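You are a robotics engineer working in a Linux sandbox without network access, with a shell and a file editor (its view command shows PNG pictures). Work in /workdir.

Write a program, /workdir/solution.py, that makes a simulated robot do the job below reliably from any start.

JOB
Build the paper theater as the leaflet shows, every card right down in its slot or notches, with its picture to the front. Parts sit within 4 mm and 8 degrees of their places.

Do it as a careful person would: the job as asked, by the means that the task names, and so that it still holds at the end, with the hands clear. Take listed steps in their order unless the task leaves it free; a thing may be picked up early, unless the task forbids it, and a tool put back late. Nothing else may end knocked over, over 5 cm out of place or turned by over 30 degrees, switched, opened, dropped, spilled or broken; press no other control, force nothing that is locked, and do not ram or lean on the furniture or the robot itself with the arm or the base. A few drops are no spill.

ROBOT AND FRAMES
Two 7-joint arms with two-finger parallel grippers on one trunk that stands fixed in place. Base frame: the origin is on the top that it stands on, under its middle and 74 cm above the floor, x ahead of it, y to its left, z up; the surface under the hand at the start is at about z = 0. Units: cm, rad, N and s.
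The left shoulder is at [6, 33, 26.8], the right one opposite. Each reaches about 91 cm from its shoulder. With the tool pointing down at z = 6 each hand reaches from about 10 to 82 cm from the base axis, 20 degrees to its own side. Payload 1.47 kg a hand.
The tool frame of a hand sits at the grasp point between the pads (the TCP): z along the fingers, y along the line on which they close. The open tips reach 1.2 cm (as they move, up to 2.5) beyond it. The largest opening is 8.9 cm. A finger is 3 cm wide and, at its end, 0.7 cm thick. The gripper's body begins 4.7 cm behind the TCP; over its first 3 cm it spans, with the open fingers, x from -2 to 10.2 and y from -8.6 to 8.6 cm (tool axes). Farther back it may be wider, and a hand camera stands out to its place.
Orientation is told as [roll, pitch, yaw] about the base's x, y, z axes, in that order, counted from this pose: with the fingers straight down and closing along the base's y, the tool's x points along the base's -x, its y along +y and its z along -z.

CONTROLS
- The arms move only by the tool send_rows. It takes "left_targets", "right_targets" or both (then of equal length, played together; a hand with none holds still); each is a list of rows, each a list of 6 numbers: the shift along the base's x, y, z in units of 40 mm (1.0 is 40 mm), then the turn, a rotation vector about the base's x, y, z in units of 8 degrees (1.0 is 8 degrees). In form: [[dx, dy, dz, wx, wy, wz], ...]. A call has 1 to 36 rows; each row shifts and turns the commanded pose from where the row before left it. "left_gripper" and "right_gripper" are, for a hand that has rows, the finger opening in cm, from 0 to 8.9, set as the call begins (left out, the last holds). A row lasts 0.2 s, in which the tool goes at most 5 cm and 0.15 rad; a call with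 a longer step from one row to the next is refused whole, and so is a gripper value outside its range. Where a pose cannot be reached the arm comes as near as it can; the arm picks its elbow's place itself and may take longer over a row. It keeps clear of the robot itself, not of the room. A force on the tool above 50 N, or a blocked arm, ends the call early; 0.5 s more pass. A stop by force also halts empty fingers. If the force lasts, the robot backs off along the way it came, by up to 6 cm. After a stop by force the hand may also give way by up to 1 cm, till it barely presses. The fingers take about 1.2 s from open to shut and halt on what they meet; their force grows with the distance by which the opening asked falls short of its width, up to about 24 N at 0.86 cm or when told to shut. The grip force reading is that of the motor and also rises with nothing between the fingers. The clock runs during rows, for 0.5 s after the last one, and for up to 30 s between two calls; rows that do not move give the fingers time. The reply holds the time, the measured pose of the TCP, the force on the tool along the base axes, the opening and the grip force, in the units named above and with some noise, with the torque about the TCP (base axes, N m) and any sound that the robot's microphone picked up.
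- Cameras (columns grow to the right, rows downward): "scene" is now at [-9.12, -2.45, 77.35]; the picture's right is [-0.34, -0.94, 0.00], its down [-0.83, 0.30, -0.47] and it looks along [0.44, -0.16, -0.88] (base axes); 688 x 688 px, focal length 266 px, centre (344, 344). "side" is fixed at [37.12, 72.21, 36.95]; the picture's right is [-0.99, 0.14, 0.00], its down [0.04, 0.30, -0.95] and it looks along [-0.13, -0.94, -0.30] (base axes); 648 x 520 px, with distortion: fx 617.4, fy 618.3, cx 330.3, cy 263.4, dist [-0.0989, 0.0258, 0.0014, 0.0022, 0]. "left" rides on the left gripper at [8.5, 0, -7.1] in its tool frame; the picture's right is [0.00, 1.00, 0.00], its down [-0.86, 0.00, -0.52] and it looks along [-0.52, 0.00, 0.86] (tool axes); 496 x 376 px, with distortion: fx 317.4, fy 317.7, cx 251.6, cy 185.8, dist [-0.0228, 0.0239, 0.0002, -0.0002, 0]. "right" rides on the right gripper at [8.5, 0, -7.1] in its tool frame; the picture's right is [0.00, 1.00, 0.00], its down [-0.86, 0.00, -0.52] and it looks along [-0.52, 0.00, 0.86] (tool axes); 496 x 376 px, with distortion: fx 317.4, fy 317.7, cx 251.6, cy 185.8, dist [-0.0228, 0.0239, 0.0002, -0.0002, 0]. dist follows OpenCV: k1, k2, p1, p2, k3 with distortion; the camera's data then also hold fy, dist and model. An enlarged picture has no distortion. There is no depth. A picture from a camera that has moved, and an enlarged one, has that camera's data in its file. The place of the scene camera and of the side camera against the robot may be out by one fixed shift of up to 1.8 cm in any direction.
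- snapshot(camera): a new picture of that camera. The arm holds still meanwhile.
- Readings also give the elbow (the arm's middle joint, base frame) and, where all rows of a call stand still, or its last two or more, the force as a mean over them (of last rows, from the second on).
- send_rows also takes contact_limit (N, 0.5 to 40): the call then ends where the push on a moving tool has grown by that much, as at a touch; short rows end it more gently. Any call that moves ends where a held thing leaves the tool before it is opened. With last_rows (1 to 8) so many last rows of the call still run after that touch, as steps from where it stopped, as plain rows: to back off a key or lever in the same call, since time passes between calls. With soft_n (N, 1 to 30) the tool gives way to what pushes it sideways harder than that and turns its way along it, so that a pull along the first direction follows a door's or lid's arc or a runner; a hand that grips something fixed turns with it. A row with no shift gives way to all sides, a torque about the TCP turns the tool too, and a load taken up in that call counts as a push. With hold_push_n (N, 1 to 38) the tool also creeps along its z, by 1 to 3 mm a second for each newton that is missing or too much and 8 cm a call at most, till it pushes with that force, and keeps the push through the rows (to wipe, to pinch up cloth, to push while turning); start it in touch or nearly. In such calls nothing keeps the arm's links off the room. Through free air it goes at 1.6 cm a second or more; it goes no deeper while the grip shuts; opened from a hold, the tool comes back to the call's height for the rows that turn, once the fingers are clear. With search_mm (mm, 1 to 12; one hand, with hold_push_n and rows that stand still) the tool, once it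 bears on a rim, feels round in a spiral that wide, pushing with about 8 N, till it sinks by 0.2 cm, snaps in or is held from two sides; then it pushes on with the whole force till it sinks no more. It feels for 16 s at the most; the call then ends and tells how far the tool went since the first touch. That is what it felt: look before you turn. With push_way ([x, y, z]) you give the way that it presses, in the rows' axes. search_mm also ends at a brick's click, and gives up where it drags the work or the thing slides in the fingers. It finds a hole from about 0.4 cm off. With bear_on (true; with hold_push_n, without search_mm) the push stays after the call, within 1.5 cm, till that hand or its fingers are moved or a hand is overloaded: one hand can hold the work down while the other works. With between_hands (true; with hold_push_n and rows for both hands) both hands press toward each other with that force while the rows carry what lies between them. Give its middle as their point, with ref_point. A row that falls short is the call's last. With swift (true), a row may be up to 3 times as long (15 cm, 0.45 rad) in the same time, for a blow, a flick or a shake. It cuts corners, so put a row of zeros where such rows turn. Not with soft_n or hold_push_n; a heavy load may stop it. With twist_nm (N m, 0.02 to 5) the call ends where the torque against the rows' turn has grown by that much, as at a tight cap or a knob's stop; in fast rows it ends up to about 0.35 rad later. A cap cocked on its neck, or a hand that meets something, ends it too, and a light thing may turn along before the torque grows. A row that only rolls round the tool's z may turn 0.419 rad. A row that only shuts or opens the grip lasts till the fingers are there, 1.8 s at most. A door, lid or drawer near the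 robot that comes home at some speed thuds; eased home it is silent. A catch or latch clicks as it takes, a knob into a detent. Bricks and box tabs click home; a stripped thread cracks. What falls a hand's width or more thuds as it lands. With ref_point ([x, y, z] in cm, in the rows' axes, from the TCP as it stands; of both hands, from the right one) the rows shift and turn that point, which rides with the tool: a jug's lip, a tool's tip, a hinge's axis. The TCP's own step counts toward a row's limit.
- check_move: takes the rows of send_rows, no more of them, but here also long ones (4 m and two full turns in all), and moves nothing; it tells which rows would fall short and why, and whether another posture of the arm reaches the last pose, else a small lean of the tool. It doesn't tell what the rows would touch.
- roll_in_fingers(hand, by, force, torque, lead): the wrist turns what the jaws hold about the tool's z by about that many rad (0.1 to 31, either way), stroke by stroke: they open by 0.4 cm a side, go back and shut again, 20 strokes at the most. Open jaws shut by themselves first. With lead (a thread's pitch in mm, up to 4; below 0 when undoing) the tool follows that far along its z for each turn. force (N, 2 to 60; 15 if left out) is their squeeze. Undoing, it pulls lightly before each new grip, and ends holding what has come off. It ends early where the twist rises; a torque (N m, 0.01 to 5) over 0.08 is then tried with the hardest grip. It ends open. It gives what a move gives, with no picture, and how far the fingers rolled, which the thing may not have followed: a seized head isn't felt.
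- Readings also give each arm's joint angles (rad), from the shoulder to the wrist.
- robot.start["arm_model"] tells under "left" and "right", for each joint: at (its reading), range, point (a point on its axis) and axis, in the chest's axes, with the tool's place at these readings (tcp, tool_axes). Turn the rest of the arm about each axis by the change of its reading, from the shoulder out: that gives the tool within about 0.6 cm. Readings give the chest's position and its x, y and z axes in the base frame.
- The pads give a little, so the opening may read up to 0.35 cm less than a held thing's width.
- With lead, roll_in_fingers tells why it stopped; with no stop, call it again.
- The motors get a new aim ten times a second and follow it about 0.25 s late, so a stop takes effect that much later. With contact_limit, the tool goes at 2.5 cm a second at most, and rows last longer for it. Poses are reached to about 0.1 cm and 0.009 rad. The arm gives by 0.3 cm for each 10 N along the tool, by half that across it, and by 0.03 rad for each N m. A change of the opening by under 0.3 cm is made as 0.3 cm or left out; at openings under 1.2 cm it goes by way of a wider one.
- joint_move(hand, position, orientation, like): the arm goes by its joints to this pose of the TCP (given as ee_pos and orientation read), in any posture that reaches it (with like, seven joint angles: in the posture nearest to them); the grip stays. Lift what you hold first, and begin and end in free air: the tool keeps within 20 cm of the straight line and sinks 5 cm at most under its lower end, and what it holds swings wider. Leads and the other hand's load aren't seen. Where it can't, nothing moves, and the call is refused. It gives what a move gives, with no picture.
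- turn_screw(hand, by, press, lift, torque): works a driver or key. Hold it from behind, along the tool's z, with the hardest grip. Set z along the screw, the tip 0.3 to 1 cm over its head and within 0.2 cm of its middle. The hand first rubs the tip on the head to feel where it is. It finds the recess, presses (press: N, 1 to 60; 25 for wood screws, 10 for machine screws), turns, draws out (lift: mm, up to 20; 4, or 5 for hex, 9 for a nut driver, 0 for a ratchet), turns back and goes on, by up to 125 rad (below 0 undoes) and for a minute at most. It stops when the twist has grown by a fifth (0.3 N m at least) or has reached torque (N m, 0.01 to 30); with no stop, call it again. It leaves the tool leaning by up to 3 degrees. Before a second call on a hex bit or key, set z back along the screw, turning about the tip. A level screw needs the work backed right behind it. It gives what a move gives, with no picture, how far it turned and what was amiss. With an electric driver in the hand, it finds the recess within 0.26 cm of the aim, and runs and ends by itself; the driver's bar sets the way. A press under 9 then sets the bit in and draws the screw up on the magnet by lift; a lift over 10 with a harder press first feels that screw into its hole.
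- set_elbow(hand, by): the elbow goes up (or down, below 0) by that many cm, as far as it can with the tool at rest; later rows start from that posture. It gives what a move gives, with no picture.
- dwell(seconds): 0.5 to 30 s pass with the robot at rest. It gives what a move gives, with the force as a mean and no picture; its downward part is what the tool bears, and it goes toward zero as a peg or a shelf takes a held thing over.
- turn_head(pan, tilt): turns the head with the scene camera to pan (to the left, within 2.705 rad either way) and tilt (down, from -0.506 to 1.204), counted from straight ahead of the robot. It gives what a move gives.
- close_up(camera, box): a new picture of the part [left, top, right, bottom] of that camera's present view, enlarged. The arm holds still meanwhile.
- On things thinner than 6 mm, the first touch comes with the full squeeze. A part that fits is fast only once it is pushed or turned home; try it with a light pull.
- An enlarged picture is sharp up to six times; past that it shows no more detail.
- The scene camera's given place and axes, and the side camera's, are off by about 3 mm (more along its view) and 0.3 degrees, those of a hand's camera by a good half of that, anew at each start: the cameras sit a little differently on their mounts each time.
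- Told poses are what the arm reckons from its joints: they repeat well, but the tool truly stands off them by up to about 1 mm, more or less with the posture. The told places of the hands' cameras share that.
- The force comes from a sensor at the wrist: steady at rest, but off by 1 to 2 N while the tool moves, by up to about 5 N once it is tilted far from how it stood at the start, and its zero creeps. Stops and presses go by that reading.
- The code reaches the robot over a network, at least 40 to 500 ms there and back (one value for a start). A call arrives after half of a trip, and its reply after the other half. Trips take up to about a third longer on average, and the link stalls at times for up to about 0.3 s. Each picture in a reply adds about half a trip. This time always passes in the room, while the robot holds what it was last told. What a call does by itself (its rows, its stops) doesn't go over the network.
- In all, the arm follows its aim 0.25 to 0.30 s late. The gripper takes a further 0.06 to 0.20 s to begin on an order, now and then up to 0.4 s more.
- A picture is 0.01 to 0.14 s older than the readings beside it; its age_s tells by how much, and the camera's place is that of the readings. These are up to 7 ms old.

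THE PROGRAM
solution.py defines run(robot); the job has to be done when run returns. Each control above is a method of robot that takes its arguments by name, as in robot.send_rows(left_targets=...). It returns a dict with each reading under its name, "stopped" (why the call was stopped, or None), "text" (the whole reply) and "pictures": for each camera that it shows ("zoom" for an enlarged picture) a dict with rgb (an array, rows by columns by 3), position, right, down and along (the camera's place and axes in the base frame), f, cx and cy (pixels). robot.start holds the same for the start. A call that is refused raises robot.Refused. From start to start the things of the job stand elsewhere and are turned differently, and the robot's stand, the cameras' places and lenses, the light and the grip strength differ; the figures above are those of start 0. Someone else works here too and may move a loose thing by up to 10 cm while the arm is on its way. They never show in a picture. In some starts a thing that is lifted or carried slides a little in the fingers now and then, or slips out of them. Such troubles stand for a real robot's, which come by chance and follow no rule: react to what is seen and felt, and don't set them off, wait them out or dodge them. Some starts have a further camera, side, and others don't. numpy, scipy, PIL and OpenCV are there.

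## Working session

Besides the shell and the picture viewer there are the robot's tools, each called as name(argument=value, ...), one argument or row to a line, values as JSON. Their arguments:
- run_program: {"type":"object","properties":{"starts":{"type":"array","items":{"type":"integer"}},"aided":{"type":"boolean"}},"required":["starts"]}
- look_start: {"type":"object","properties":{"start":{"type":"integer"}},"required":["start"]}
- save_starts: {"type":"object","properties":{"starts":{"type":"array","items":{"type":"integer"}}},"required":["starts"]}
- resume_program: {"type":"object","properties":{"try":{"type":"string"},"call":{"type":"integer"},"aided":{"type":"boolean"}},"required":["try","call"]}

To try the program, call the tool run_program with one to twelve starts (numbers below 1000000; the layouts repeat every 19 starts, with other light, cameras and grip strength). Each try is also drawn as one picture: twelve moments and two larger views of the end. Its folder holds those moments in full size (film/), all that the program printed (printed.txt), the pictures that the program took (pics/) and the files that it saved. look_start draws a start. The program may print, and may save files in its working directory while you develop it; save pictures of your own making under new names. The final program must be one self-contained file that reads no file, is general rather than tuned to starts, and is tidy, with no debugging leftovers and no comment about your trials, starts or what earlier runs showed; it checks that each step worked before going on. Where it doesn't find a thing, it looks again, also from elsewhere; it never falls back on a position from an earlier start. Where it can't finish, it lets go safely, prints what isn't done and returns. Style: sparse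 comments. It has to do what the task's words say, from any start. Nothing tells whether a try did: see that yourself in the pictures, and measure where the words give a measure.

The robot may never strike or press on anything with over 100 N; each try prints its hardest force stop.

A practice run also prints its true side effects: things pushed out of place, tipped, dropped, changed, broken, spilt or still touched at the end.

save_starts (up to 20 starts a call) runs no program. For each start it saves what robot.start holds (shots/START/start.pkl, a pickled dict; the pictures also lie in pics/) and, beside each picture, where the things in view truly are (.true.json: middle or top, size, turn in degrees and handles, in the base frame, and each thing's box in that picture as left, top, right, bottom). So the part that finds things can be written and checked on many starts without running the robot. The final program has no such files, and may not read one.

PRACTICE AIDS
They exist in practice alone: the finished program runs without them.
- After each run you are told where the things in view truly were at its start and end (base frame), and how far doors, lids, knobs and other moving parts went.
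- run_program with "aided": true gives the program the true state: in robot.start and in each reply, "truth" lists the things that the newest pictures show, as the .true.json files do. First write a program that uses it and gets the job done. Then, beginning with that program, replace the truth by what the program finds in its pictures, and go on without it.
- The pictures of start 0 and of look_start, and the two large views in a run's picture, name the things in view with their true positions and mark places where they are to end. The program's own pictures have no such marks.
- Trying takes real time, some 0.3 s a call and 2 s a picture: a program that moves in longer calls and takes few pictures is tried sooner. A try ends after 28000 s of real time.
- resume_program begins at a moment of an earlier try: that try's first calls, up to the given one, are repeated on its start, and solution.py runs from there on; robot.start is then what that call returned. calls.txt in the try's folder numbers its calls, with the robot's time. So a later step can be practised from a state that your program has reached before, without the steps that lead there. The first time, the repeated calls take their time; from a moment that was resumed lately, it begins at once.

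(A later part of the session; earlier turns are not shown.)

View /workdir/runs/013_start5/film.png

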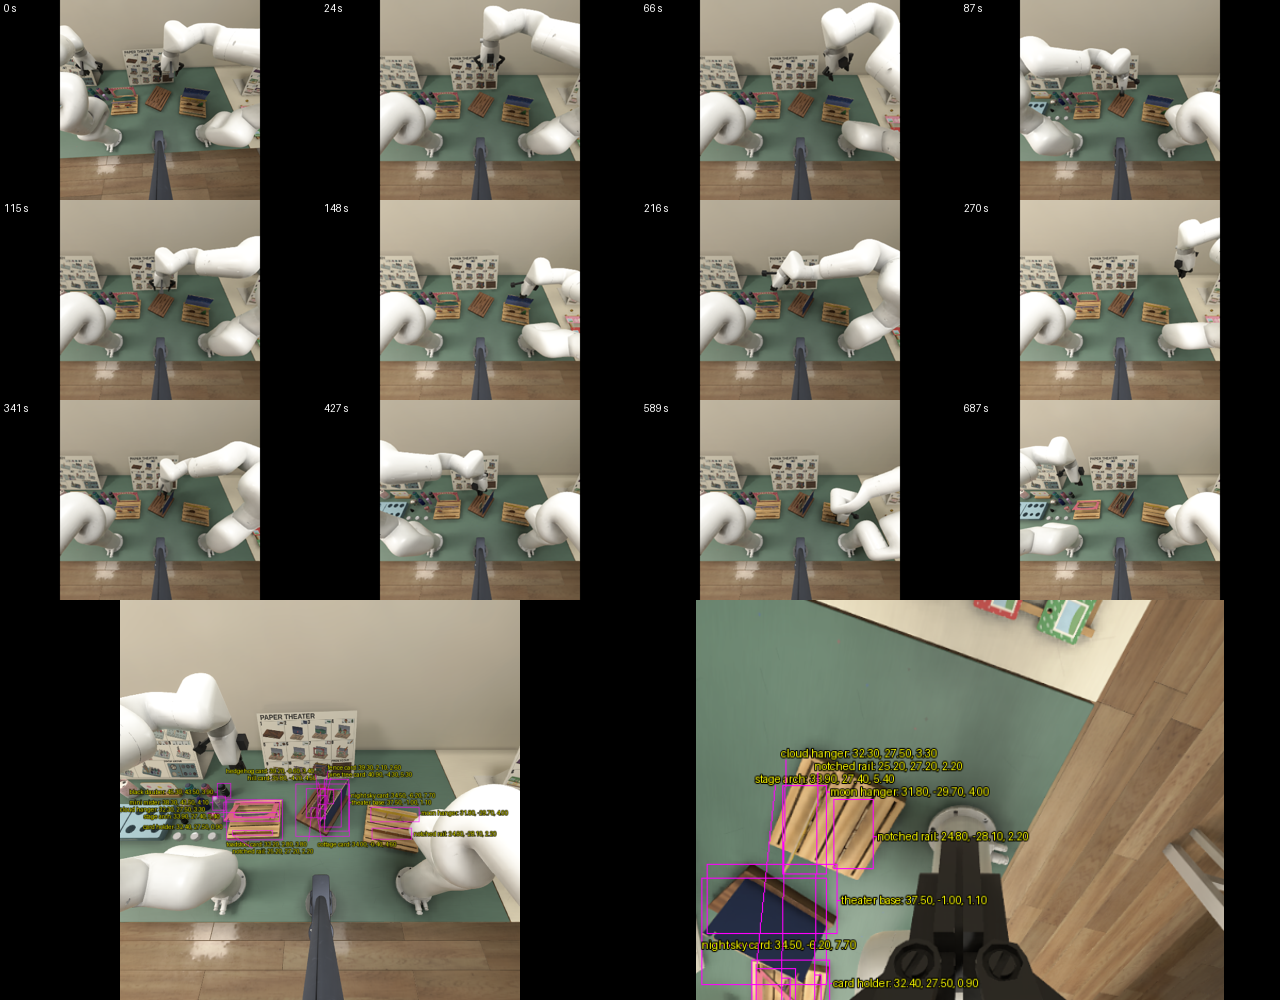

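```bash
cd /workdir; wc -l src/*.py dev/*.py; cat src/a_kit.py
```

```text
   278 src/a_kit.py
   287 src/b_arm.py
   281 src/c_vision.py
   104 src/d_rig.py
   369 src/e_job.py
    20 dev/an.py
    25 dev/cards_rect.py
    11 dev/cards_rect2.py
     6 dev/ed.py
    22 dev/kin0.py
    27 dev/kin1.py
    18 dev/layouts.py
    44 dev/lib0.py
    13 dev/mk.py
    16 dev/mont.py
    21 dev/p1.py
    62 dev/p2.py
    32 dev/p3.py
    19 dev/rl.py
    31 dev/slots.py
    22 dev/t_cmd.py
    21 dev/t_edge.py
    18 dev/t_find.py
    16 dev/t_jm.py
    24 dev/t_plan.py
    16 dev/t_res.py
    27 dev/t_rim.py
    36 dev/t_show.py
   134 dev/wrap.py
    18 dev/x_jm.py
    27 dev/x_jm2.py
     4 dev/x_pics.py
    19 dev/x_probe.py
  2068 total
"""Builds the paper theater card by card, in the leaflet's order.

Lengths are in cm, angles in rad, poses are 4 x 4 matrices in the robot's base frame.
A card's or board's own frame has x to the right (seen from the front), y to the back
and z up, with the origin under its middle.
"""
import contextlib
import copy
import math
from collections import namedtuple

import cv2
import numpy as np
from scipy.ndimage import gaussian_filter1d, maximum_filter1d
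from scipy.spatial.transform import Rotation

HANDS = ("left", "right")
deg = math.radians


class Trouble(Exception):
    """A step did not work out."""


class OutOfReach(Trouble):
    """An arm cannot get to a pose."""


class Moved(Trouble):
    """A board is not where it was last seen."""

    def __init__(self, board):
        super().__init__(f"the {board.name} is not where it was")
        self.board = board


# ---------------------------------------------------------------- geometry

def shift(x=0.0, y=0.0, z=0.0):
    pose = np.eye(4)
    pose[:3, 3] = x, y, z
    return pose


def turn(x=0.0, y=0.0, z=0.0):
    pose = np.eye(4)
    pose[:3, :3] = cv2.Rodrigues(np.array([x, y, z], float))[0]
    return pose


def nudge(move):
    return shift(*move[:3]) @ turn(*move[3:])


def planar(x, y, yaw):
    return shift(x, y) @ turn(z=yaw)


def yaw_of(pose):
    return math.atan2(pose[1, 0], pose[0, 0])


def wrap(angle):
    return (angle + np.pi) % (2 * np.pi) - np.pi


def apply(pose, points):
    return np.asarray(points, float) @ pose[:3, :3].T + pose[:3, 3]


def inverse(pose):
    return np.linalg.inv(pose)


def rotvec(matrix):
    return Rotation.from_matrix(matrix[..., :3, :3]).as_rotvec()


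def norm(vectors):
    return np.linalg.norm(vectors, axis=-1)


def upright(outline, y=0.0):
    outline = np.asarray(outline, float)
    return np.insert(outline, 1, y, axis=-1)


def corners(box):
    return np.array([[x, y, z] for x in box[0:2] for y in box[2:4] for z in box[4:6]])


# ---------------------------------------------------------------- the kit

HALF_THICK = 0.15
TAB = 1.5


def mirrored(half):
    return half + [(-u, z) for u, z in half[::-1] if u]


def tab(half_width):
    return [(half_width - 0.2, 0), (half_width, 0.2), (half_width, TAB)]


def notch(u, edge, depth, funnel):
    """A funnelled notch, counter-clockwise; depth is below 0 in a top edge."""
    way = np.sign(depth)
    side = [(0.18 + funnel, edge), (0.18, edge + way * funnel), (0.18, edge + depth)]
    return [(u - way * du, z) for du, z in side] + [(u + way * du, z) for du, z in side[::-1]]


def arc(u, z, a, b, start, end, count):
    return [(u + a * math.cos(t), z + b * math.sin(t))
            for t in np.radians(np.linspace(start, end, count))]


def tall_outline(half_tab):
    return mirrored(tab(half_tab) + [(9.5, TAB), (9.5, 14)] + notch(8, 14, -1.2, 0.3))


def hill_outline():
    crest = [(u, 6.7 + 0.8 * math.sin(math.pi * (u + 1.4) / 7.6)) for u in np.linspace(8.8, -8.8, 17)]
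    foot = tab(7) + [(8.8, TAB)]
    return foot + crest + [(-u, z) for u, z in foot[::-1]]


def fence_outline():
    half = tab(6) + [(8, TAB), (8, 2.1)]
    for u in np.arange(7.5, 0, -1.25):
        half += [(u + 0.31, 2.1), (u + 0.31, 3.3), (u, 3.7), (u - 0.31, 3.3), (u - 0.31, 2.1)]
    return mirrored(half + [(0.31, 2.1), (0.31, 3.3), (0, 3.7)])


def hanger_outline(bar, ornaments):
    below = []
    for u, shape in ornaments:
        below += [(u - 0.25, bar)] + [(u + du, z) for du, z in shape] + [(u + 0.25, bar)]
    return (notch(-8, bar, 0.5, 0.3) + below + notch(8, bar, 0.5, 0.3)
            + [(9.5, bar), (9.5, bar + 1.8), (-9.5, bar + 1.8), (-9.5, bar)])


ARCH_WINDOW = arc(0, 9.2, 7.4, 3.05, 180, 0, 15) + [(7.4, 2.35), (-7.4, 2.35)]
STAR = [(-0.25, 1.7), (-0.35, 1.5), (-1.14, 1.37), (-0.63, 0.77), (-0.7, 0), (0, 0.3),
        (0.7, 0), (0.63, 0.77), (1.14, 1.37), (0.35, 1.5), (0.25, 1.7)]
MOON = arc(0, 1.4, 1.4, 1.4, 100, 440, 18)
CLOUD = (arc(0, 1.2, 1.1, 1.1, 103, 160, 4) + arc(-1.1, 0.8, 0.8, 0.8, 90, 270, 7)
         + arc(1.2, 0.7, 0.7, 0.7, -90, 90, 7) + arc(0, 1.2, 1.1, 1.1, 12, 77, 4))
PINE = mirrored(tab(1.2) + [(1.4, TAB), (1.4, 1.9), (0.5, 1.9), (0.5, 2.5), (2.7, 2.5), (1.4, 4.3),
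                            (2.2, 4.3), (1.03, 6.1), (1.6, 6.1), (0, 9.3)])
COTTAGE = mirrored(tab(2) + [(2.5, TAB), (2.5, 4.5), (3.1, 4.5), (1.9, 6.9)])
COTTAGE[7:7] = [(1.5, 6.9), (1.5, 7.7), (0.85, 7.7), (0.85, 6.9)]
HEDGEHOG = (tab(1.7) + [(2.7, TAB), (3.25, 1.8), (2.95, 2.27), (3.38, 2.72), (2.95, 3.1), (3.25, 3.55),
                        (2.7, 3.77), (2.8, 4.3), (2.2, 4.4), (2.2, 4.95), (1.3, 5.2), (0.3, 5.4),
                        (-0.7, 5.1), (-1.7, 4.3), (-3.6, 3.25), (-3.6, 2.95), (-2.4, 2.1), (-2.4, TAB)]
            + [(-u, z) for u, z in tab(1.7)[::-1]])
TOADSTOOL = mirrored(tab(0.9) + [(1.1, TAB), (0.65, 4.1)] + arc(0, 4.1, 2.1, 2.2, 0, 82, 7))
RAIL = mirrored(notch(6, 0, 1.0, 0.4) + [(7.5, 0), (7.5, 3.4)] + notch(2.4, 3.4, -0.9, 0.28))

Grip = namedtuple("Grip", "u z lean release cost")


class Board:
    """The theater's base or a card holder: a slotted block; a slot is (u, v, half length)."""

    def __init__(self, name, half_depth, top, slots):
        self.name = name
        self.half_size = (10.5, half_depth)
        self.top = top
        self.slots = slots
        self.pose = None
        self.just_found = False


class Berth:
    """Where a card stands on a board, and how deep it goes in there."""

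    def __init__(self, board, local, depth):
        self.board, self.local, self.depth = board, local, depth
        self.is_slot = local[2, 3] < board.top

    @property
    def pose(self):
        return self.board.pose @ self.local


class Card:
    """A part of the kit: its shape, its berth in a holder, its seats in the theater and where it is now."""

    def __init__(self, name, hue, outline, packed, seats, grips, window=None):
        self.name, self.hue, self.packed, self.seats, self.grips = name, hue, packed, seats, grips
        self.berth, self.home, self.stuck = packed, False, False
        self.loops = [np.array(loop, float) for loop in (outline, window) if loop]
        u, z = self.loops[0].T
        self.height, self.half_width = z.max(), np.abs(u).max()
        self.crown, self.half_foot = u[z > self.height - 0.005].mean(), np.abs(u[z < 0.05]).max()
        mask = np.zeros((150, 200), np.uint8)
        cv2.fillPoly(mask, [np.round(loop * 10 + (100, 0)).astype(np.int32) for loop in self.loops], 1)
        rows, columns = np.nonzero(mask[::6, ::6])
        self.inside = upright(np.stack([columns * 0.6 - 10, rows * 0.6], 1))
        self.points = np.vstack([self.inside, upright(outline_samples(self.loops, 0.6)[0]), upright(self.loops[0])])
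        self.strips = []
        for row in range(0, 150, 5):
            ends = np.flatnonzero(np.diff(np.r_[0, mask[row:row + 5].any(0), 0])) / 10 - 10.05
            self.strips += [(a, b, row / 10, min(row / 10 + 0.5, self.height)) for a, b in ends.reshape(-1, 2)]


def outline_samples(loops, step, margin=0.0):
    """Evenly spread points on counter-clockwise loops, and the outward normals there."""
    points, normals = [], []
    for loop in loops:
        loop = np.asarray(loop, float)
        for a, b in zip(loop, np.roll(loop, -1, 0)):
            length = norm(b - a)
            if length > 2 * margin + 0.05:
                along = (b - a) / length
                count = max(1, round((length - 2 * margin) / step))
                for s in margin + (np.arange(count) + 0.5) * (length - 2 * margin) / count:
                    points.append(a + s * along)
                    normals.append((along[1], -along[0]))
    return np.array(points), np.array(normals)


def top_grips(z, places=(0,), lowest=0.0, release=np.eye(4), cost=0.0):
    """Finger tips at height z of the card, upright or leaning in the card's plane."""
    return [Grip(u - 0.8 * math.sin(lean), max(z, lowest + 1.55 * abs(math.sin(lean))), lean, release,
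                 cost + 0.25 * abs(u - places[0]) + 2.7 * abs(lean))
            for u in places for lean in np.radians([0, 15, -15, 28, -28, 40, -40])]


def end_grips(height_left, height_right):
    """Leaning grips at a card's ends, which keep the knuckles beside a taller neighbour."""
    return [Grip(side * u, z, side * deg(lean), np.eye(4), cost)
            for u, lean, cost in ((8.3, 36, 0), (7.8, 45, 0.5), (8.5, 30, 0.35), (8.8, 24, 2))
            for side, z in ((-1, height_left), (1, height_right))]


def part_way(depth, tilt):
    """Where the night sky leaves the knuckles no room, a card is let go part way in, tilted forward."""
    return shift(z=TAB) @ turn(x=deg(tilt)) @ shift(z=-depth)


def make_kit():
    """The base, the two holders, and the cards in the leaflet's order."""
    base = Board("theater base", 7.6, 2.2, [(0, 6, 8.17), (0, 3.6, 7.17), (-4.6, 1.2, 1.37), (3.4, 1.2, 2.17),
                                            (-1.2, -1.2, 1.87), (5.6, -1.2, 1.07), (0, -3.6, 6.17), (0, -6, 7.67)])
    rows = [(0, v, 9.97) for v in (-7.2, -3.6, 0, 3.6, 7.2)]
    one, two = (Board(f"holder of the {tallest}", 8.8, 1.8, rows) for tallest in ("night sky", "stage arch"))

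    def packed(holder, u, v):
        return Berth(holder, shift(u, v, 0.5), 1.3)

    def slot(u, v):
        return [Berth(base, shift(u, v, 0.7), TAB)]

    def across(u):
        return [Berth(base, shift(u, 0, 12.5) @ turn(z=deg(yaw)), 2.2) for yaw in (90, -90)]

    def hung(v, z):
        return [Berth(base, shift(0, v, z), 1.4)]

    rail_grips = top_grips(1.7, (0, 4.4, -4.4), 1.6)
    return base, (one, two), [
        Card("night sky", 228, tall_outline(8), packed(one, 0, 7.2), slot(0, 6), top_grips(11.3)),
        Card("hill", 165, hill_outline(), packed(two, 0, 3.6), slot(0, 3.6), end_grips(4.1, 3.7)),
        Card("pine tree", 125, PINE, packed(one, 5.2, 0), slot(-4.6, 1.2), top_grips(7.5, release=part_way(0.8, 2))),
        Card("cottage", 25, COTTAGE, packed(two, 4, -3.6), slot(3.4, 1.2), top_grips(5.4, release=part_way(0.55, 5))),
        Card("hedgehog", 22, HEDGEHOG, packed(one, -4.2, 0), slot(-1.2, -1.2), top_grips(3.2, (0.5,))),
        Card("toadstool", 10, TOADSTOOL, packed(two, -5, -3.6), slot(5.6, -1.2), top_grips(4.1)),
        Card("fence", 95, fence_outline(), packed(one, 0, -7.2), slot(0, -3.6), top_grips(1.85, (0, 3.75, -3.75), 1.8)),
        Card("stage arch", 345, tall_outline(7.5), packed(two, 0, 7.2), slot(0, -6), top_grips(11.6), ARCH_WINDOW),
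        Card("left rail", 32, RAIL, packed(two, 0, -7.2), across(-8), rail_grips),
        Card("right rail", 32, RAIL, packed(one, 0, -3.6), across(8), rail_grips),
        Card("moon hanger", 48, hanger_outline(5.2, ((-2.6, STAR), (3, MOON))), packed(one, 0, 3.6),
             hung(2.4, 9.3), top_grips(4.7)),
        Card("cloud hanger", 262, hanger_outline(3.9, ((-4.8, CLOUD), (4.8, CLOUD))), packed(two, 0, 0),
             hung(-2.4, 10.6), top_grips(3.4)),
    ]
```

```bash
cd /workdir; cat src/b_arm.py
```

```text
# ---------------------------------------------------------------- the arms

TOOL_DOWN = np.diag([-1.0, 1, -1, 1])
TIP = 2.45

# Spheres (link, x, y, z, radius) round the right arm stretched upward, from its shoulder.
LINK_SPHERES = np.array([
    (0, 0, 0, -23, 5.5), (0, 0, 0, -17, 4.8), (0, 0, 0, -11, 4.8), (1, 0, 0, -5, 4.8), (1, 0, 0, 0, 5.3),
    (2, 0, 7, 0, 4.8), (2, 0, 7, 5.5, 4.6), (2, 0, 6.5, 11, 4.6), (2, 0, 0, 12, 4.8), (2, 0, 0, 17, 4.6),
    (3, 0, 0, 22, 4.8), (3, 2, 2, 26, 5), (3, 5.2, 2, 29.3, 5.2),
    (4, 5.2, -6.5, 29.3, 4.8), (4, -2.5, -6, 36.5, 4.8), (4, -2.5, 0, 37, 4.8), (4, -2.5, 0, 42.5, 4.6),
    (4, -2.5, 0, 48, 4.4), (5, -2.5, -1, 53, 4.2), (5, -2.5, -4, 58.5, 3.8), (5, -2.5, -3.5, 63.5, 4.2),
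    (6, -2.5, 2, 63.5, 4.2), (6, -6.5, 1, 63.5, 4.2), (6, -10.1, 0, 62, 4.2), (6, -10.1, 0, 68, 4.2)])
HAND_SPHERES = np.array([
    (0, 0, -16, 4.3), (0, 2, -12, 3.6), (0, -2, -12, 3.6), (0, 2.6, -7, 3.1), (0, -2.6, -7, 3.1),
    (0, 4.5, -4.2, 1.6), (0, -4.5, -4.2, 1.6), (0, 0, -2.5, 2.7), (0, 0, 0.8, 2),
    (9.3, 0, -8.2, 2.2), (6, 0, -10.8, 1.5), (-4.4, 0, -10, 2.5)])
MAST_SPHERES = np.array([(0, 0, 3.5, 5.5), (0, 0, 10.5, 3.5), (4, 0, 10.5, 2.4), (6, 1.2, 10.5, 1.5),
                         (6, -1.2, 10.5, 1.5), (-12, 0, 78, 9)]
                        + [(3.2 - 0.29 * z, 0, z, 2.8) for z in range(15, 72, 4)])


def other_hand(hand):
    return HANDS[1 - HANDS.index(hand)]


def hand_boxes(opening):
    """Boxes (x, x, y, y, z, z) round the gripper, in the tool frame."""
    gap = opening / 2
    sided = [(1.55, 0, 0.72, -1.6, TIP), (0.8, 0.7, 1.4, -1.9, 1.55), (1.4, 0.3, 1.7, -2.2, -1.6),
             (0.9, 1.2, 2.3, -2.8, -2.1), (1.4, 0.3, 2.0, -4.7, -2.2), (0.9, 1.8, 3.0, -4.2, -2.8),
             (0.65, 2.8, 5.25, -6, -3.45)]
    boxes = [(-x, x, *sorted((side * (gap + inner), side * (gap + outer))), back, front)
             for x, inner, outer, back, front in sided for side in (-1, 1)]
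    return np.array(boxes + [(-2.2, 2.2, -5.1, 5.1, -5.7, -4.7), (-2.7, 2.7, -5.1, 5.1, -10, -5.7),
                             (-3.7, 3.7, -4.9, 4.9, -19, -10),
                             (-5.8, -3, -2, 2, -11.9, -8.2), (7.6, 11, -1.3, 1.3, -9.9, -6.5),
                             (3, 9, -0.6, 0.6, -12.8, -9)])


def box_distance(boxes, points):
    """The least distance from any of the points to any of the boxes; below 0 inside."""
    out = np.maximum(boxes[:, 0::2] - points[:, None], points[:, None] - boxes[:, 1::2])
    return (norm(np.maximum(out, 0)) + np.minimum(out.max(-1), 0)).min(initial=99.0)


def sphere_gap(a, b):
    """For each posture, the least gap between two sets of spheres (x, y, z, radius)."""
    distance = norm(a[..., :, None, :3] - b[..., None, :, :3])
    return (distance - a[..., :, None, 3] - b[..., None, :, 3]).min((-1, -2))


class Kinematics:
    """One arm's joints, for many postures at a time."""

    def __init__(self, name, start):
        model = start["arm_model"][name]
        chest = shift(*start["chest position"])
        chest[:3, :3] = np.array(start["chest axes"]).T
        self.side = 1 if name == "left" else -1
        self.low, self.high = np.array(model["range"]).T
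        points, axes, undo = [], [], chest
        for point, axis, angle in zip(np.array(model["point"]), np.array(model["axis"]), model["at"]):
            axis = axis / norm(axis)
            points.append(apply(undo, point))
            axes.append(undo[:3, :3] @ axis)
            undo = undo @ shift(*point) @ turn(*(-angle * axis)) @ shift(*-point)
        self.points, self.axes = np.array(points), np.array(axes)
        self.skews = np.cross(np.eye(3), self.axes[:, None])
        tool = shift(*model["tcp"]) @ turn(*rotvec(np.array(model["tool_axes"]).T))
        self.tool = undo @ tool
        self.links = np.r_[LINK_SPHERES[:, 0].astype(int), [7] * len(HAND_SPHERES)]
        self.centres = np.vstack([self.points[0] + LINK_SPHERES[:, 1:4] * (1, -self.side, 1),
                                  apply(self.tool, HAND_SPHERES[:, :3])])
        self.radii = np.r_[LINK_SPHERES[:, 4], HAND_SPHERES[:, 3]]

    def frames(self, q):
        sin, cos = np.sin(q)[..., None, None], np.cos(q)[..., None, None]
        steps = np.tile(np.eye(4), (len(q), 7, 1, 1))
        steps[..., :3, :3] += sin * self.skews + (1 - cos) * (self.skews @ self.skews)
        steps[..., :3, 3] = self.points - (steps[..., :3, :3] @ self.points[..., None])[..., 0]
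        frames = [np.tile(np.eye(4), (len(q), 1, 1))]
        for joint in range(7):
            frames.append(frames[-1] @ steps[:, joint])
        return np.stack(frames, 1)

    def tool_poses(self, q):
        return self.frames(q)[:, 7] @ self.tool

    def spheres(self, q):
        frames = self.frames(q)[:, self.links]
        centres = (frames[..., :3, :3] @ self.centres[..., None])[..., 0] + frames[..., :3, 3]
        return np.concatenate([centres, np.broadcast_to(self.radii[:, None], (*centres.shape[:2], 1))], -1)

    def solve(self, q, pose, rounds, free=False):
        """Least-motion postures for a tool pose, which of them reach it, and how nimble they are."""
        for _ in range(rounds + 1):
            frames = self.frames(q)
            tool = frames[:, 7] @ self.tool
            error = np.hstack([(pose[:3, 3] - tool[:, :3, 3]) / 30,
                               rotvec(pose[:3, :3] @ tool[:, :3, :3].transpose(0, 2, 1))])
            axes = (frames[:, :7, :3, :3] @ self.axes[..., None])[..., 0]
            points = (frames[:, :7, :3, :3] @ self.points[..., None])[..., 0] + frames[:, :7, :3, 3]
            jacobian = np.concatenate([np.cross(axes, tool[:, None, :3, 3] - points) / 30, axes], -1)
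            square = jacobian.transpose(0, 2, 1) @ jacobian
            step = (jacobian @ np.linalg.solve(square + 1e-3 * np.eye(6), error[..., None]))[..., 0]
            q = q + step * np.minimum(1, 0.6 / (np.abs(step).max(1, keepdims=True) + 1e-9))
            if free:
                q[:, 0::2] = wrap(q[:, 0::2])
            q = np.clip(q, self.low + 0.02, self.high - 0.02)
        return q, norm(error) < 0.003, np.sqrt(np.abs(np.linalg.eigvalsh(square)[:, 0]))

    def seeds(self, pose):
        reach = pose[:3, 3] - 25 * pose[:3, 2] - self.points[0]
        bearing = -self.side * math.atan2(reach[1], reach[0])
        usual = [(wrap(bearing + swing), lean, -swing, 2.2, twist, 1.2)
                 for swing in np.linspace(-1.6, 1.6, 9) for lean, twist in ((-0.6, -0.3 * swing), (0.3, 0))]
        wrist_over = [(wrap(bearing + swing), -0.5, -swing, 2.9, twist, -0.3)
                      for swing in (-0.5, 0, 0.5) for twist in (-2.5, 2.5)]
        return np.array([(*seed, roll) for seed in usual + wrist_over for roll in (-1.5, 1.5)])

    def joint_room(self, q):
        return np.minimum(q - self.low, self.high - q).min(-1)


def short_of(value, wanted):
    return np.maximum(wanted - value, 0)


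Station = namedtuple("Station", "cost low posture")
Plan = namedtuple("Plan", "cost hand hold release seat pick place")
CRUISE = 19.5
TOO_COSTLY = 40
PARKED = np.array([-1.25, -0.55, 0, 1.95, 0, 1.74, 0])
RELEASE_OPENING = 0.8


def pick_opening(card):
    """Wide enough for a card that leans in its holder; in the theater there is less room."""
    return 0.95 + 0.07 * card.height if card.berth is card.packed else 1.1


def pick_pose(card, release):
    return card.berth.pose if card.berth is card.packed else card.berth.pose @ release


class Planner:
    """Chooses hands, grips and postures that keep clear of the robot and of what stands about."""

    def __init__(self, start, base, cards):
        self.arms = {hand: Kinematics(hand, start) for hand in HANDS}
        self.base, self.cards = base, cards

    def leaflet_gap(self, spheres):
        """The leaflet leans back from somewhere behind the base, in front of the wall."""
        base = self.base
        foot = 43.0
        if base.pose is not None:
            foot = max(foot, base.pose[0, 3] + np.abs(base.pose[0, :2]) @ base.half_size + 1)
        x, z, radius = spheres[..., 0], spheres[..., 2], spheres[..., 3]
        slope = np.maximum(0.81 * (foot - x) + 0.59 * z, z - 27)
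        return (np.minimum(slope, 70 - x) - radius).min(-1)

    def gaps(self, hand, q, carried=None):
        """The gaps of the arm and its load to the robot itself, to the room and to the table."""
        arm = self.arms[hand]
        fixed = np.vstack([MAST_SPHERES, self.arms[other_hand(hand)].spheres(PARKED[None])[0]])
        spheres, links = arm.spheres(q), arm.links
        if carried is not None:
            tools = arm.tool_poses(q)
            load = carried @ tools[:, :3, :3].transpose(0, 2, 1) + tools[:, None, :3, 3]
            spheres = np.concatenate([spheres, np.pad(load, ((0, 0), (0, 0), (0, 1)))], 1)
            links = np.r_[links, [7] * len(carried)]
        body = np.minimum.reduce([sphere_gap(spheres[:, links >= 5], spheres[:, links <= 2]) - 1.3,
                                  sphere_gap(spheres[:, links == 7], spheres[:, (links == 3) | (links == 4)]),
                                  sphere_gap(spheres[:, links >= 2], fixed)])
        wrist = spheres[:, (links >= 3) & (links <= 6)]
        room = np.minimum(self.leaflet_gap(spheres), (wrist[..., 2] - wrist[..., 3]).min(1) - 15)
        return body, room, (spheres[..., 2] - spheres[..., 3])[:, links == 7].min(1)

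    def route(self, hand, start, goal, carried=None):
        """Postures through which the arm swings to a goal, above all that stands on the table."""
        def clearance(*postures):
            q = np.vstack([np.linspace(a, b, 16) for a, b in zip(postures, postures[1:])])
            body, room, height = self.gaps(hand, q, carried)
            return min(min(gap.min() - min(wanted, gap[0], gap[-1]), 0)
                       for gap, wanted in ((body, 1), (room, 1), (height, 18)))

        def legs(*postures):
            for a, b in zip(postures, postures[1:]):
                first, middle, last = arm.tool_poses(np.linspace(a, b, 3))[:, :3, 3]
                yield from np.linspace(a, b, 2 + int(math.sqrt(norm(middle - (first + last) / 2) / 16)))[1:]

        arm = self.arms[hand]
        if clearance(start, goal) > -0.4:
            return legs(start, goal)
        between = np.linspace(start, goal, 5)[1:4]
        detours = []
        for q, tool in zip(between, arm.tool_poses(between)):
            for rise, inward in ((8, 0), (16, 0), (8, 0.4), (16, 0.4), (16, 0.8)):
                toward = inward * ((32, 12 * arm.side) - tool[:2, 3])
                detours.append(arm.solve(q[None], shift(*toward, rise) @ tool, 8)[0][0])
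        via = max(detours, key=lambda q: clearance(start, q, goal) - 0.1 * (norm(q - start) + norm(goal - q)))
        return legs(start, via, goal) if clearance(start, via, goal) > clearance(start, goal) else legs(start, goal)

    def station(self, hand, low, rise=0.0):
        """The best posture from which the tool goes straight down to a pose."""
        arm = self.arms[hand]
        q, reached, _ = arm.solve(arm.seeds(low), low, 18, free=True)
        q = q[reached]
        if not len(q):
            return Station(99, low, None)
        cost = np.zeros(len(q))
        for height in np.linspace(0, rise, 1 + math.ceil(rise / 5)):
            q, reached, nimble = arm.solve(q, shift(z=height) @ low, 3)
            body, room, _ = self.gaps(hand, q)
            cost = np.maximum(cost, 99 * (~reached | (body < 0))
                              + 0.6 * short_of(body, 4) ** 2 + 0.6 * short_of(room, 2) ** 2
                              + 150 * short_of(arm.joint_room(q), 0.25) ** 2 + 200 * short_of(nimble, 0.2) ** 2
                              + 0.15 * (q[:, 2] ** 2 + q[:, 4] ** 2))
        return Station(cost.min(), low, q[cost.argmin()])

    def best_station(self, hand, poses):
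        station = min((self.station(hand, pose) for pose in poses), key=lambda option: option.cost)
        if station.cost > TOO_COSTLY:
            raise OutOfReach(f"the {hand} hand does not reach a place to look from")
        return station

    def card_gap(self, tool, opening, skip):
        """The gap of the gripper to the standing cards on its way down to a pose."""
        points = np.vstack([apply(card.berth.pose, card.points) for card in self.cards if card.berth and card is not skip])
        points = points[norm(points[:, :2] - tool[:2, 3]) < 20]
        boxes = hand_boxes(opening)
        return min(box_distance(boxes, apply(inverse(shift(z=up) @ tool), points))
                   for up in (0, 1, 2.5, 5, 8)) - HALF_THICK

    def card_station(self, card, hand, hold, pose, opening, wanted_gap):
        """The station above the tool's pose for a card's pose; hold is the card's pose in the tool frame."""
        tool = pose @ inverse(hold)
        station = self.station(hand, tool, max(CRUISE - pose[2, 3], 9))
        crowding = 20 * short_of(self.card_gap(tool, opening, card), wanted_gap) ** 2
        return station._replace(cost=station.cost + crowding)

    def place_station(self, card, hand, hold, pose):
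        return self.card_station(card, hand, hold, pose, RELEASE_OPENING, 0.3)

    def press_plan(self, card, joints):
        """The hand, the card's pose in its frame and the station for pressing on a card's highest point."""
        options = []
        for hand in HANDS:
            for yaw in np.radians([0, 90, 180, 270]):
                hold = inverse(shift(card.crown, 0, card.height) @ turn(z=yaw) @ TOOL_DOWN @ shift(z=-TIP))
                station = self.card_station(card, hand, hold, card.berth.pose, 0, 0.5)
                if station.cost < TOO_COSTLY:
                    options.append((station.cost + 0.3 * norm(station.posture - joints[hand]), hand, hold, station))
        if not options:
            raise Trouble("no hand reaches the card's top")
        return min(options, key=lambda option: option[0])[1:]

    def plan(self, card, failed):
        """The best way to move a card to its seat; ways like those that have failed count as worse."""
        places = [card.berth.pose[:3, 3], self.base.pose[:3, 3]]
        options = []
        for hand in HANDS:
            far = sum(short_of(55, norm(place - self.arms[hand].points[0])) for place in places)
            for grip in card.grips:
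                for flip in (0, np.pi):
                    tool = shift(grip.u, 0, grip.z) @ turn(y=grip.lean) @ turn(z=flip) @ TOOL_DOWN @ shift(z=-TIP)
                    doubt = sum(2 + 6 * np.allclose(plan.hold @ tool, np.eye(4)) for plan in failed if plan.hand == hand)
                    camera_above = tool[2, 0] > -0.1
                    if camera_above:
                        options.append((0.03 * far + grip.cost + doubt, hand, inverse(tool), grip.release))
        best = Plan(TOO_COSTLY, *[None] * 6)
        for cost, hand, hold, release in sorted(options, key=lambda option: option[0]):
            if cost + 0.3 >= best.cost:
                break
            pick = self.card_station(card, hand, hold, pick_pose(card, release), pick_opening(card),
                                     0.5 if card.berth is card.packed else 0)
            for seat in card.seats if cost + pick.cost < best.cost else ():
                place = self.place_station(card, hand, hold, seat.pose @ release)
                if cost + pick.cost + place.cost < best.cost:
                    best = Plan(cost + pick.cost + place.cost, hand, hold, release, seat, pick, place)
        if best.hand is None:
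            raise Trouble("no hand reaches both the card and its place")
        return best
```

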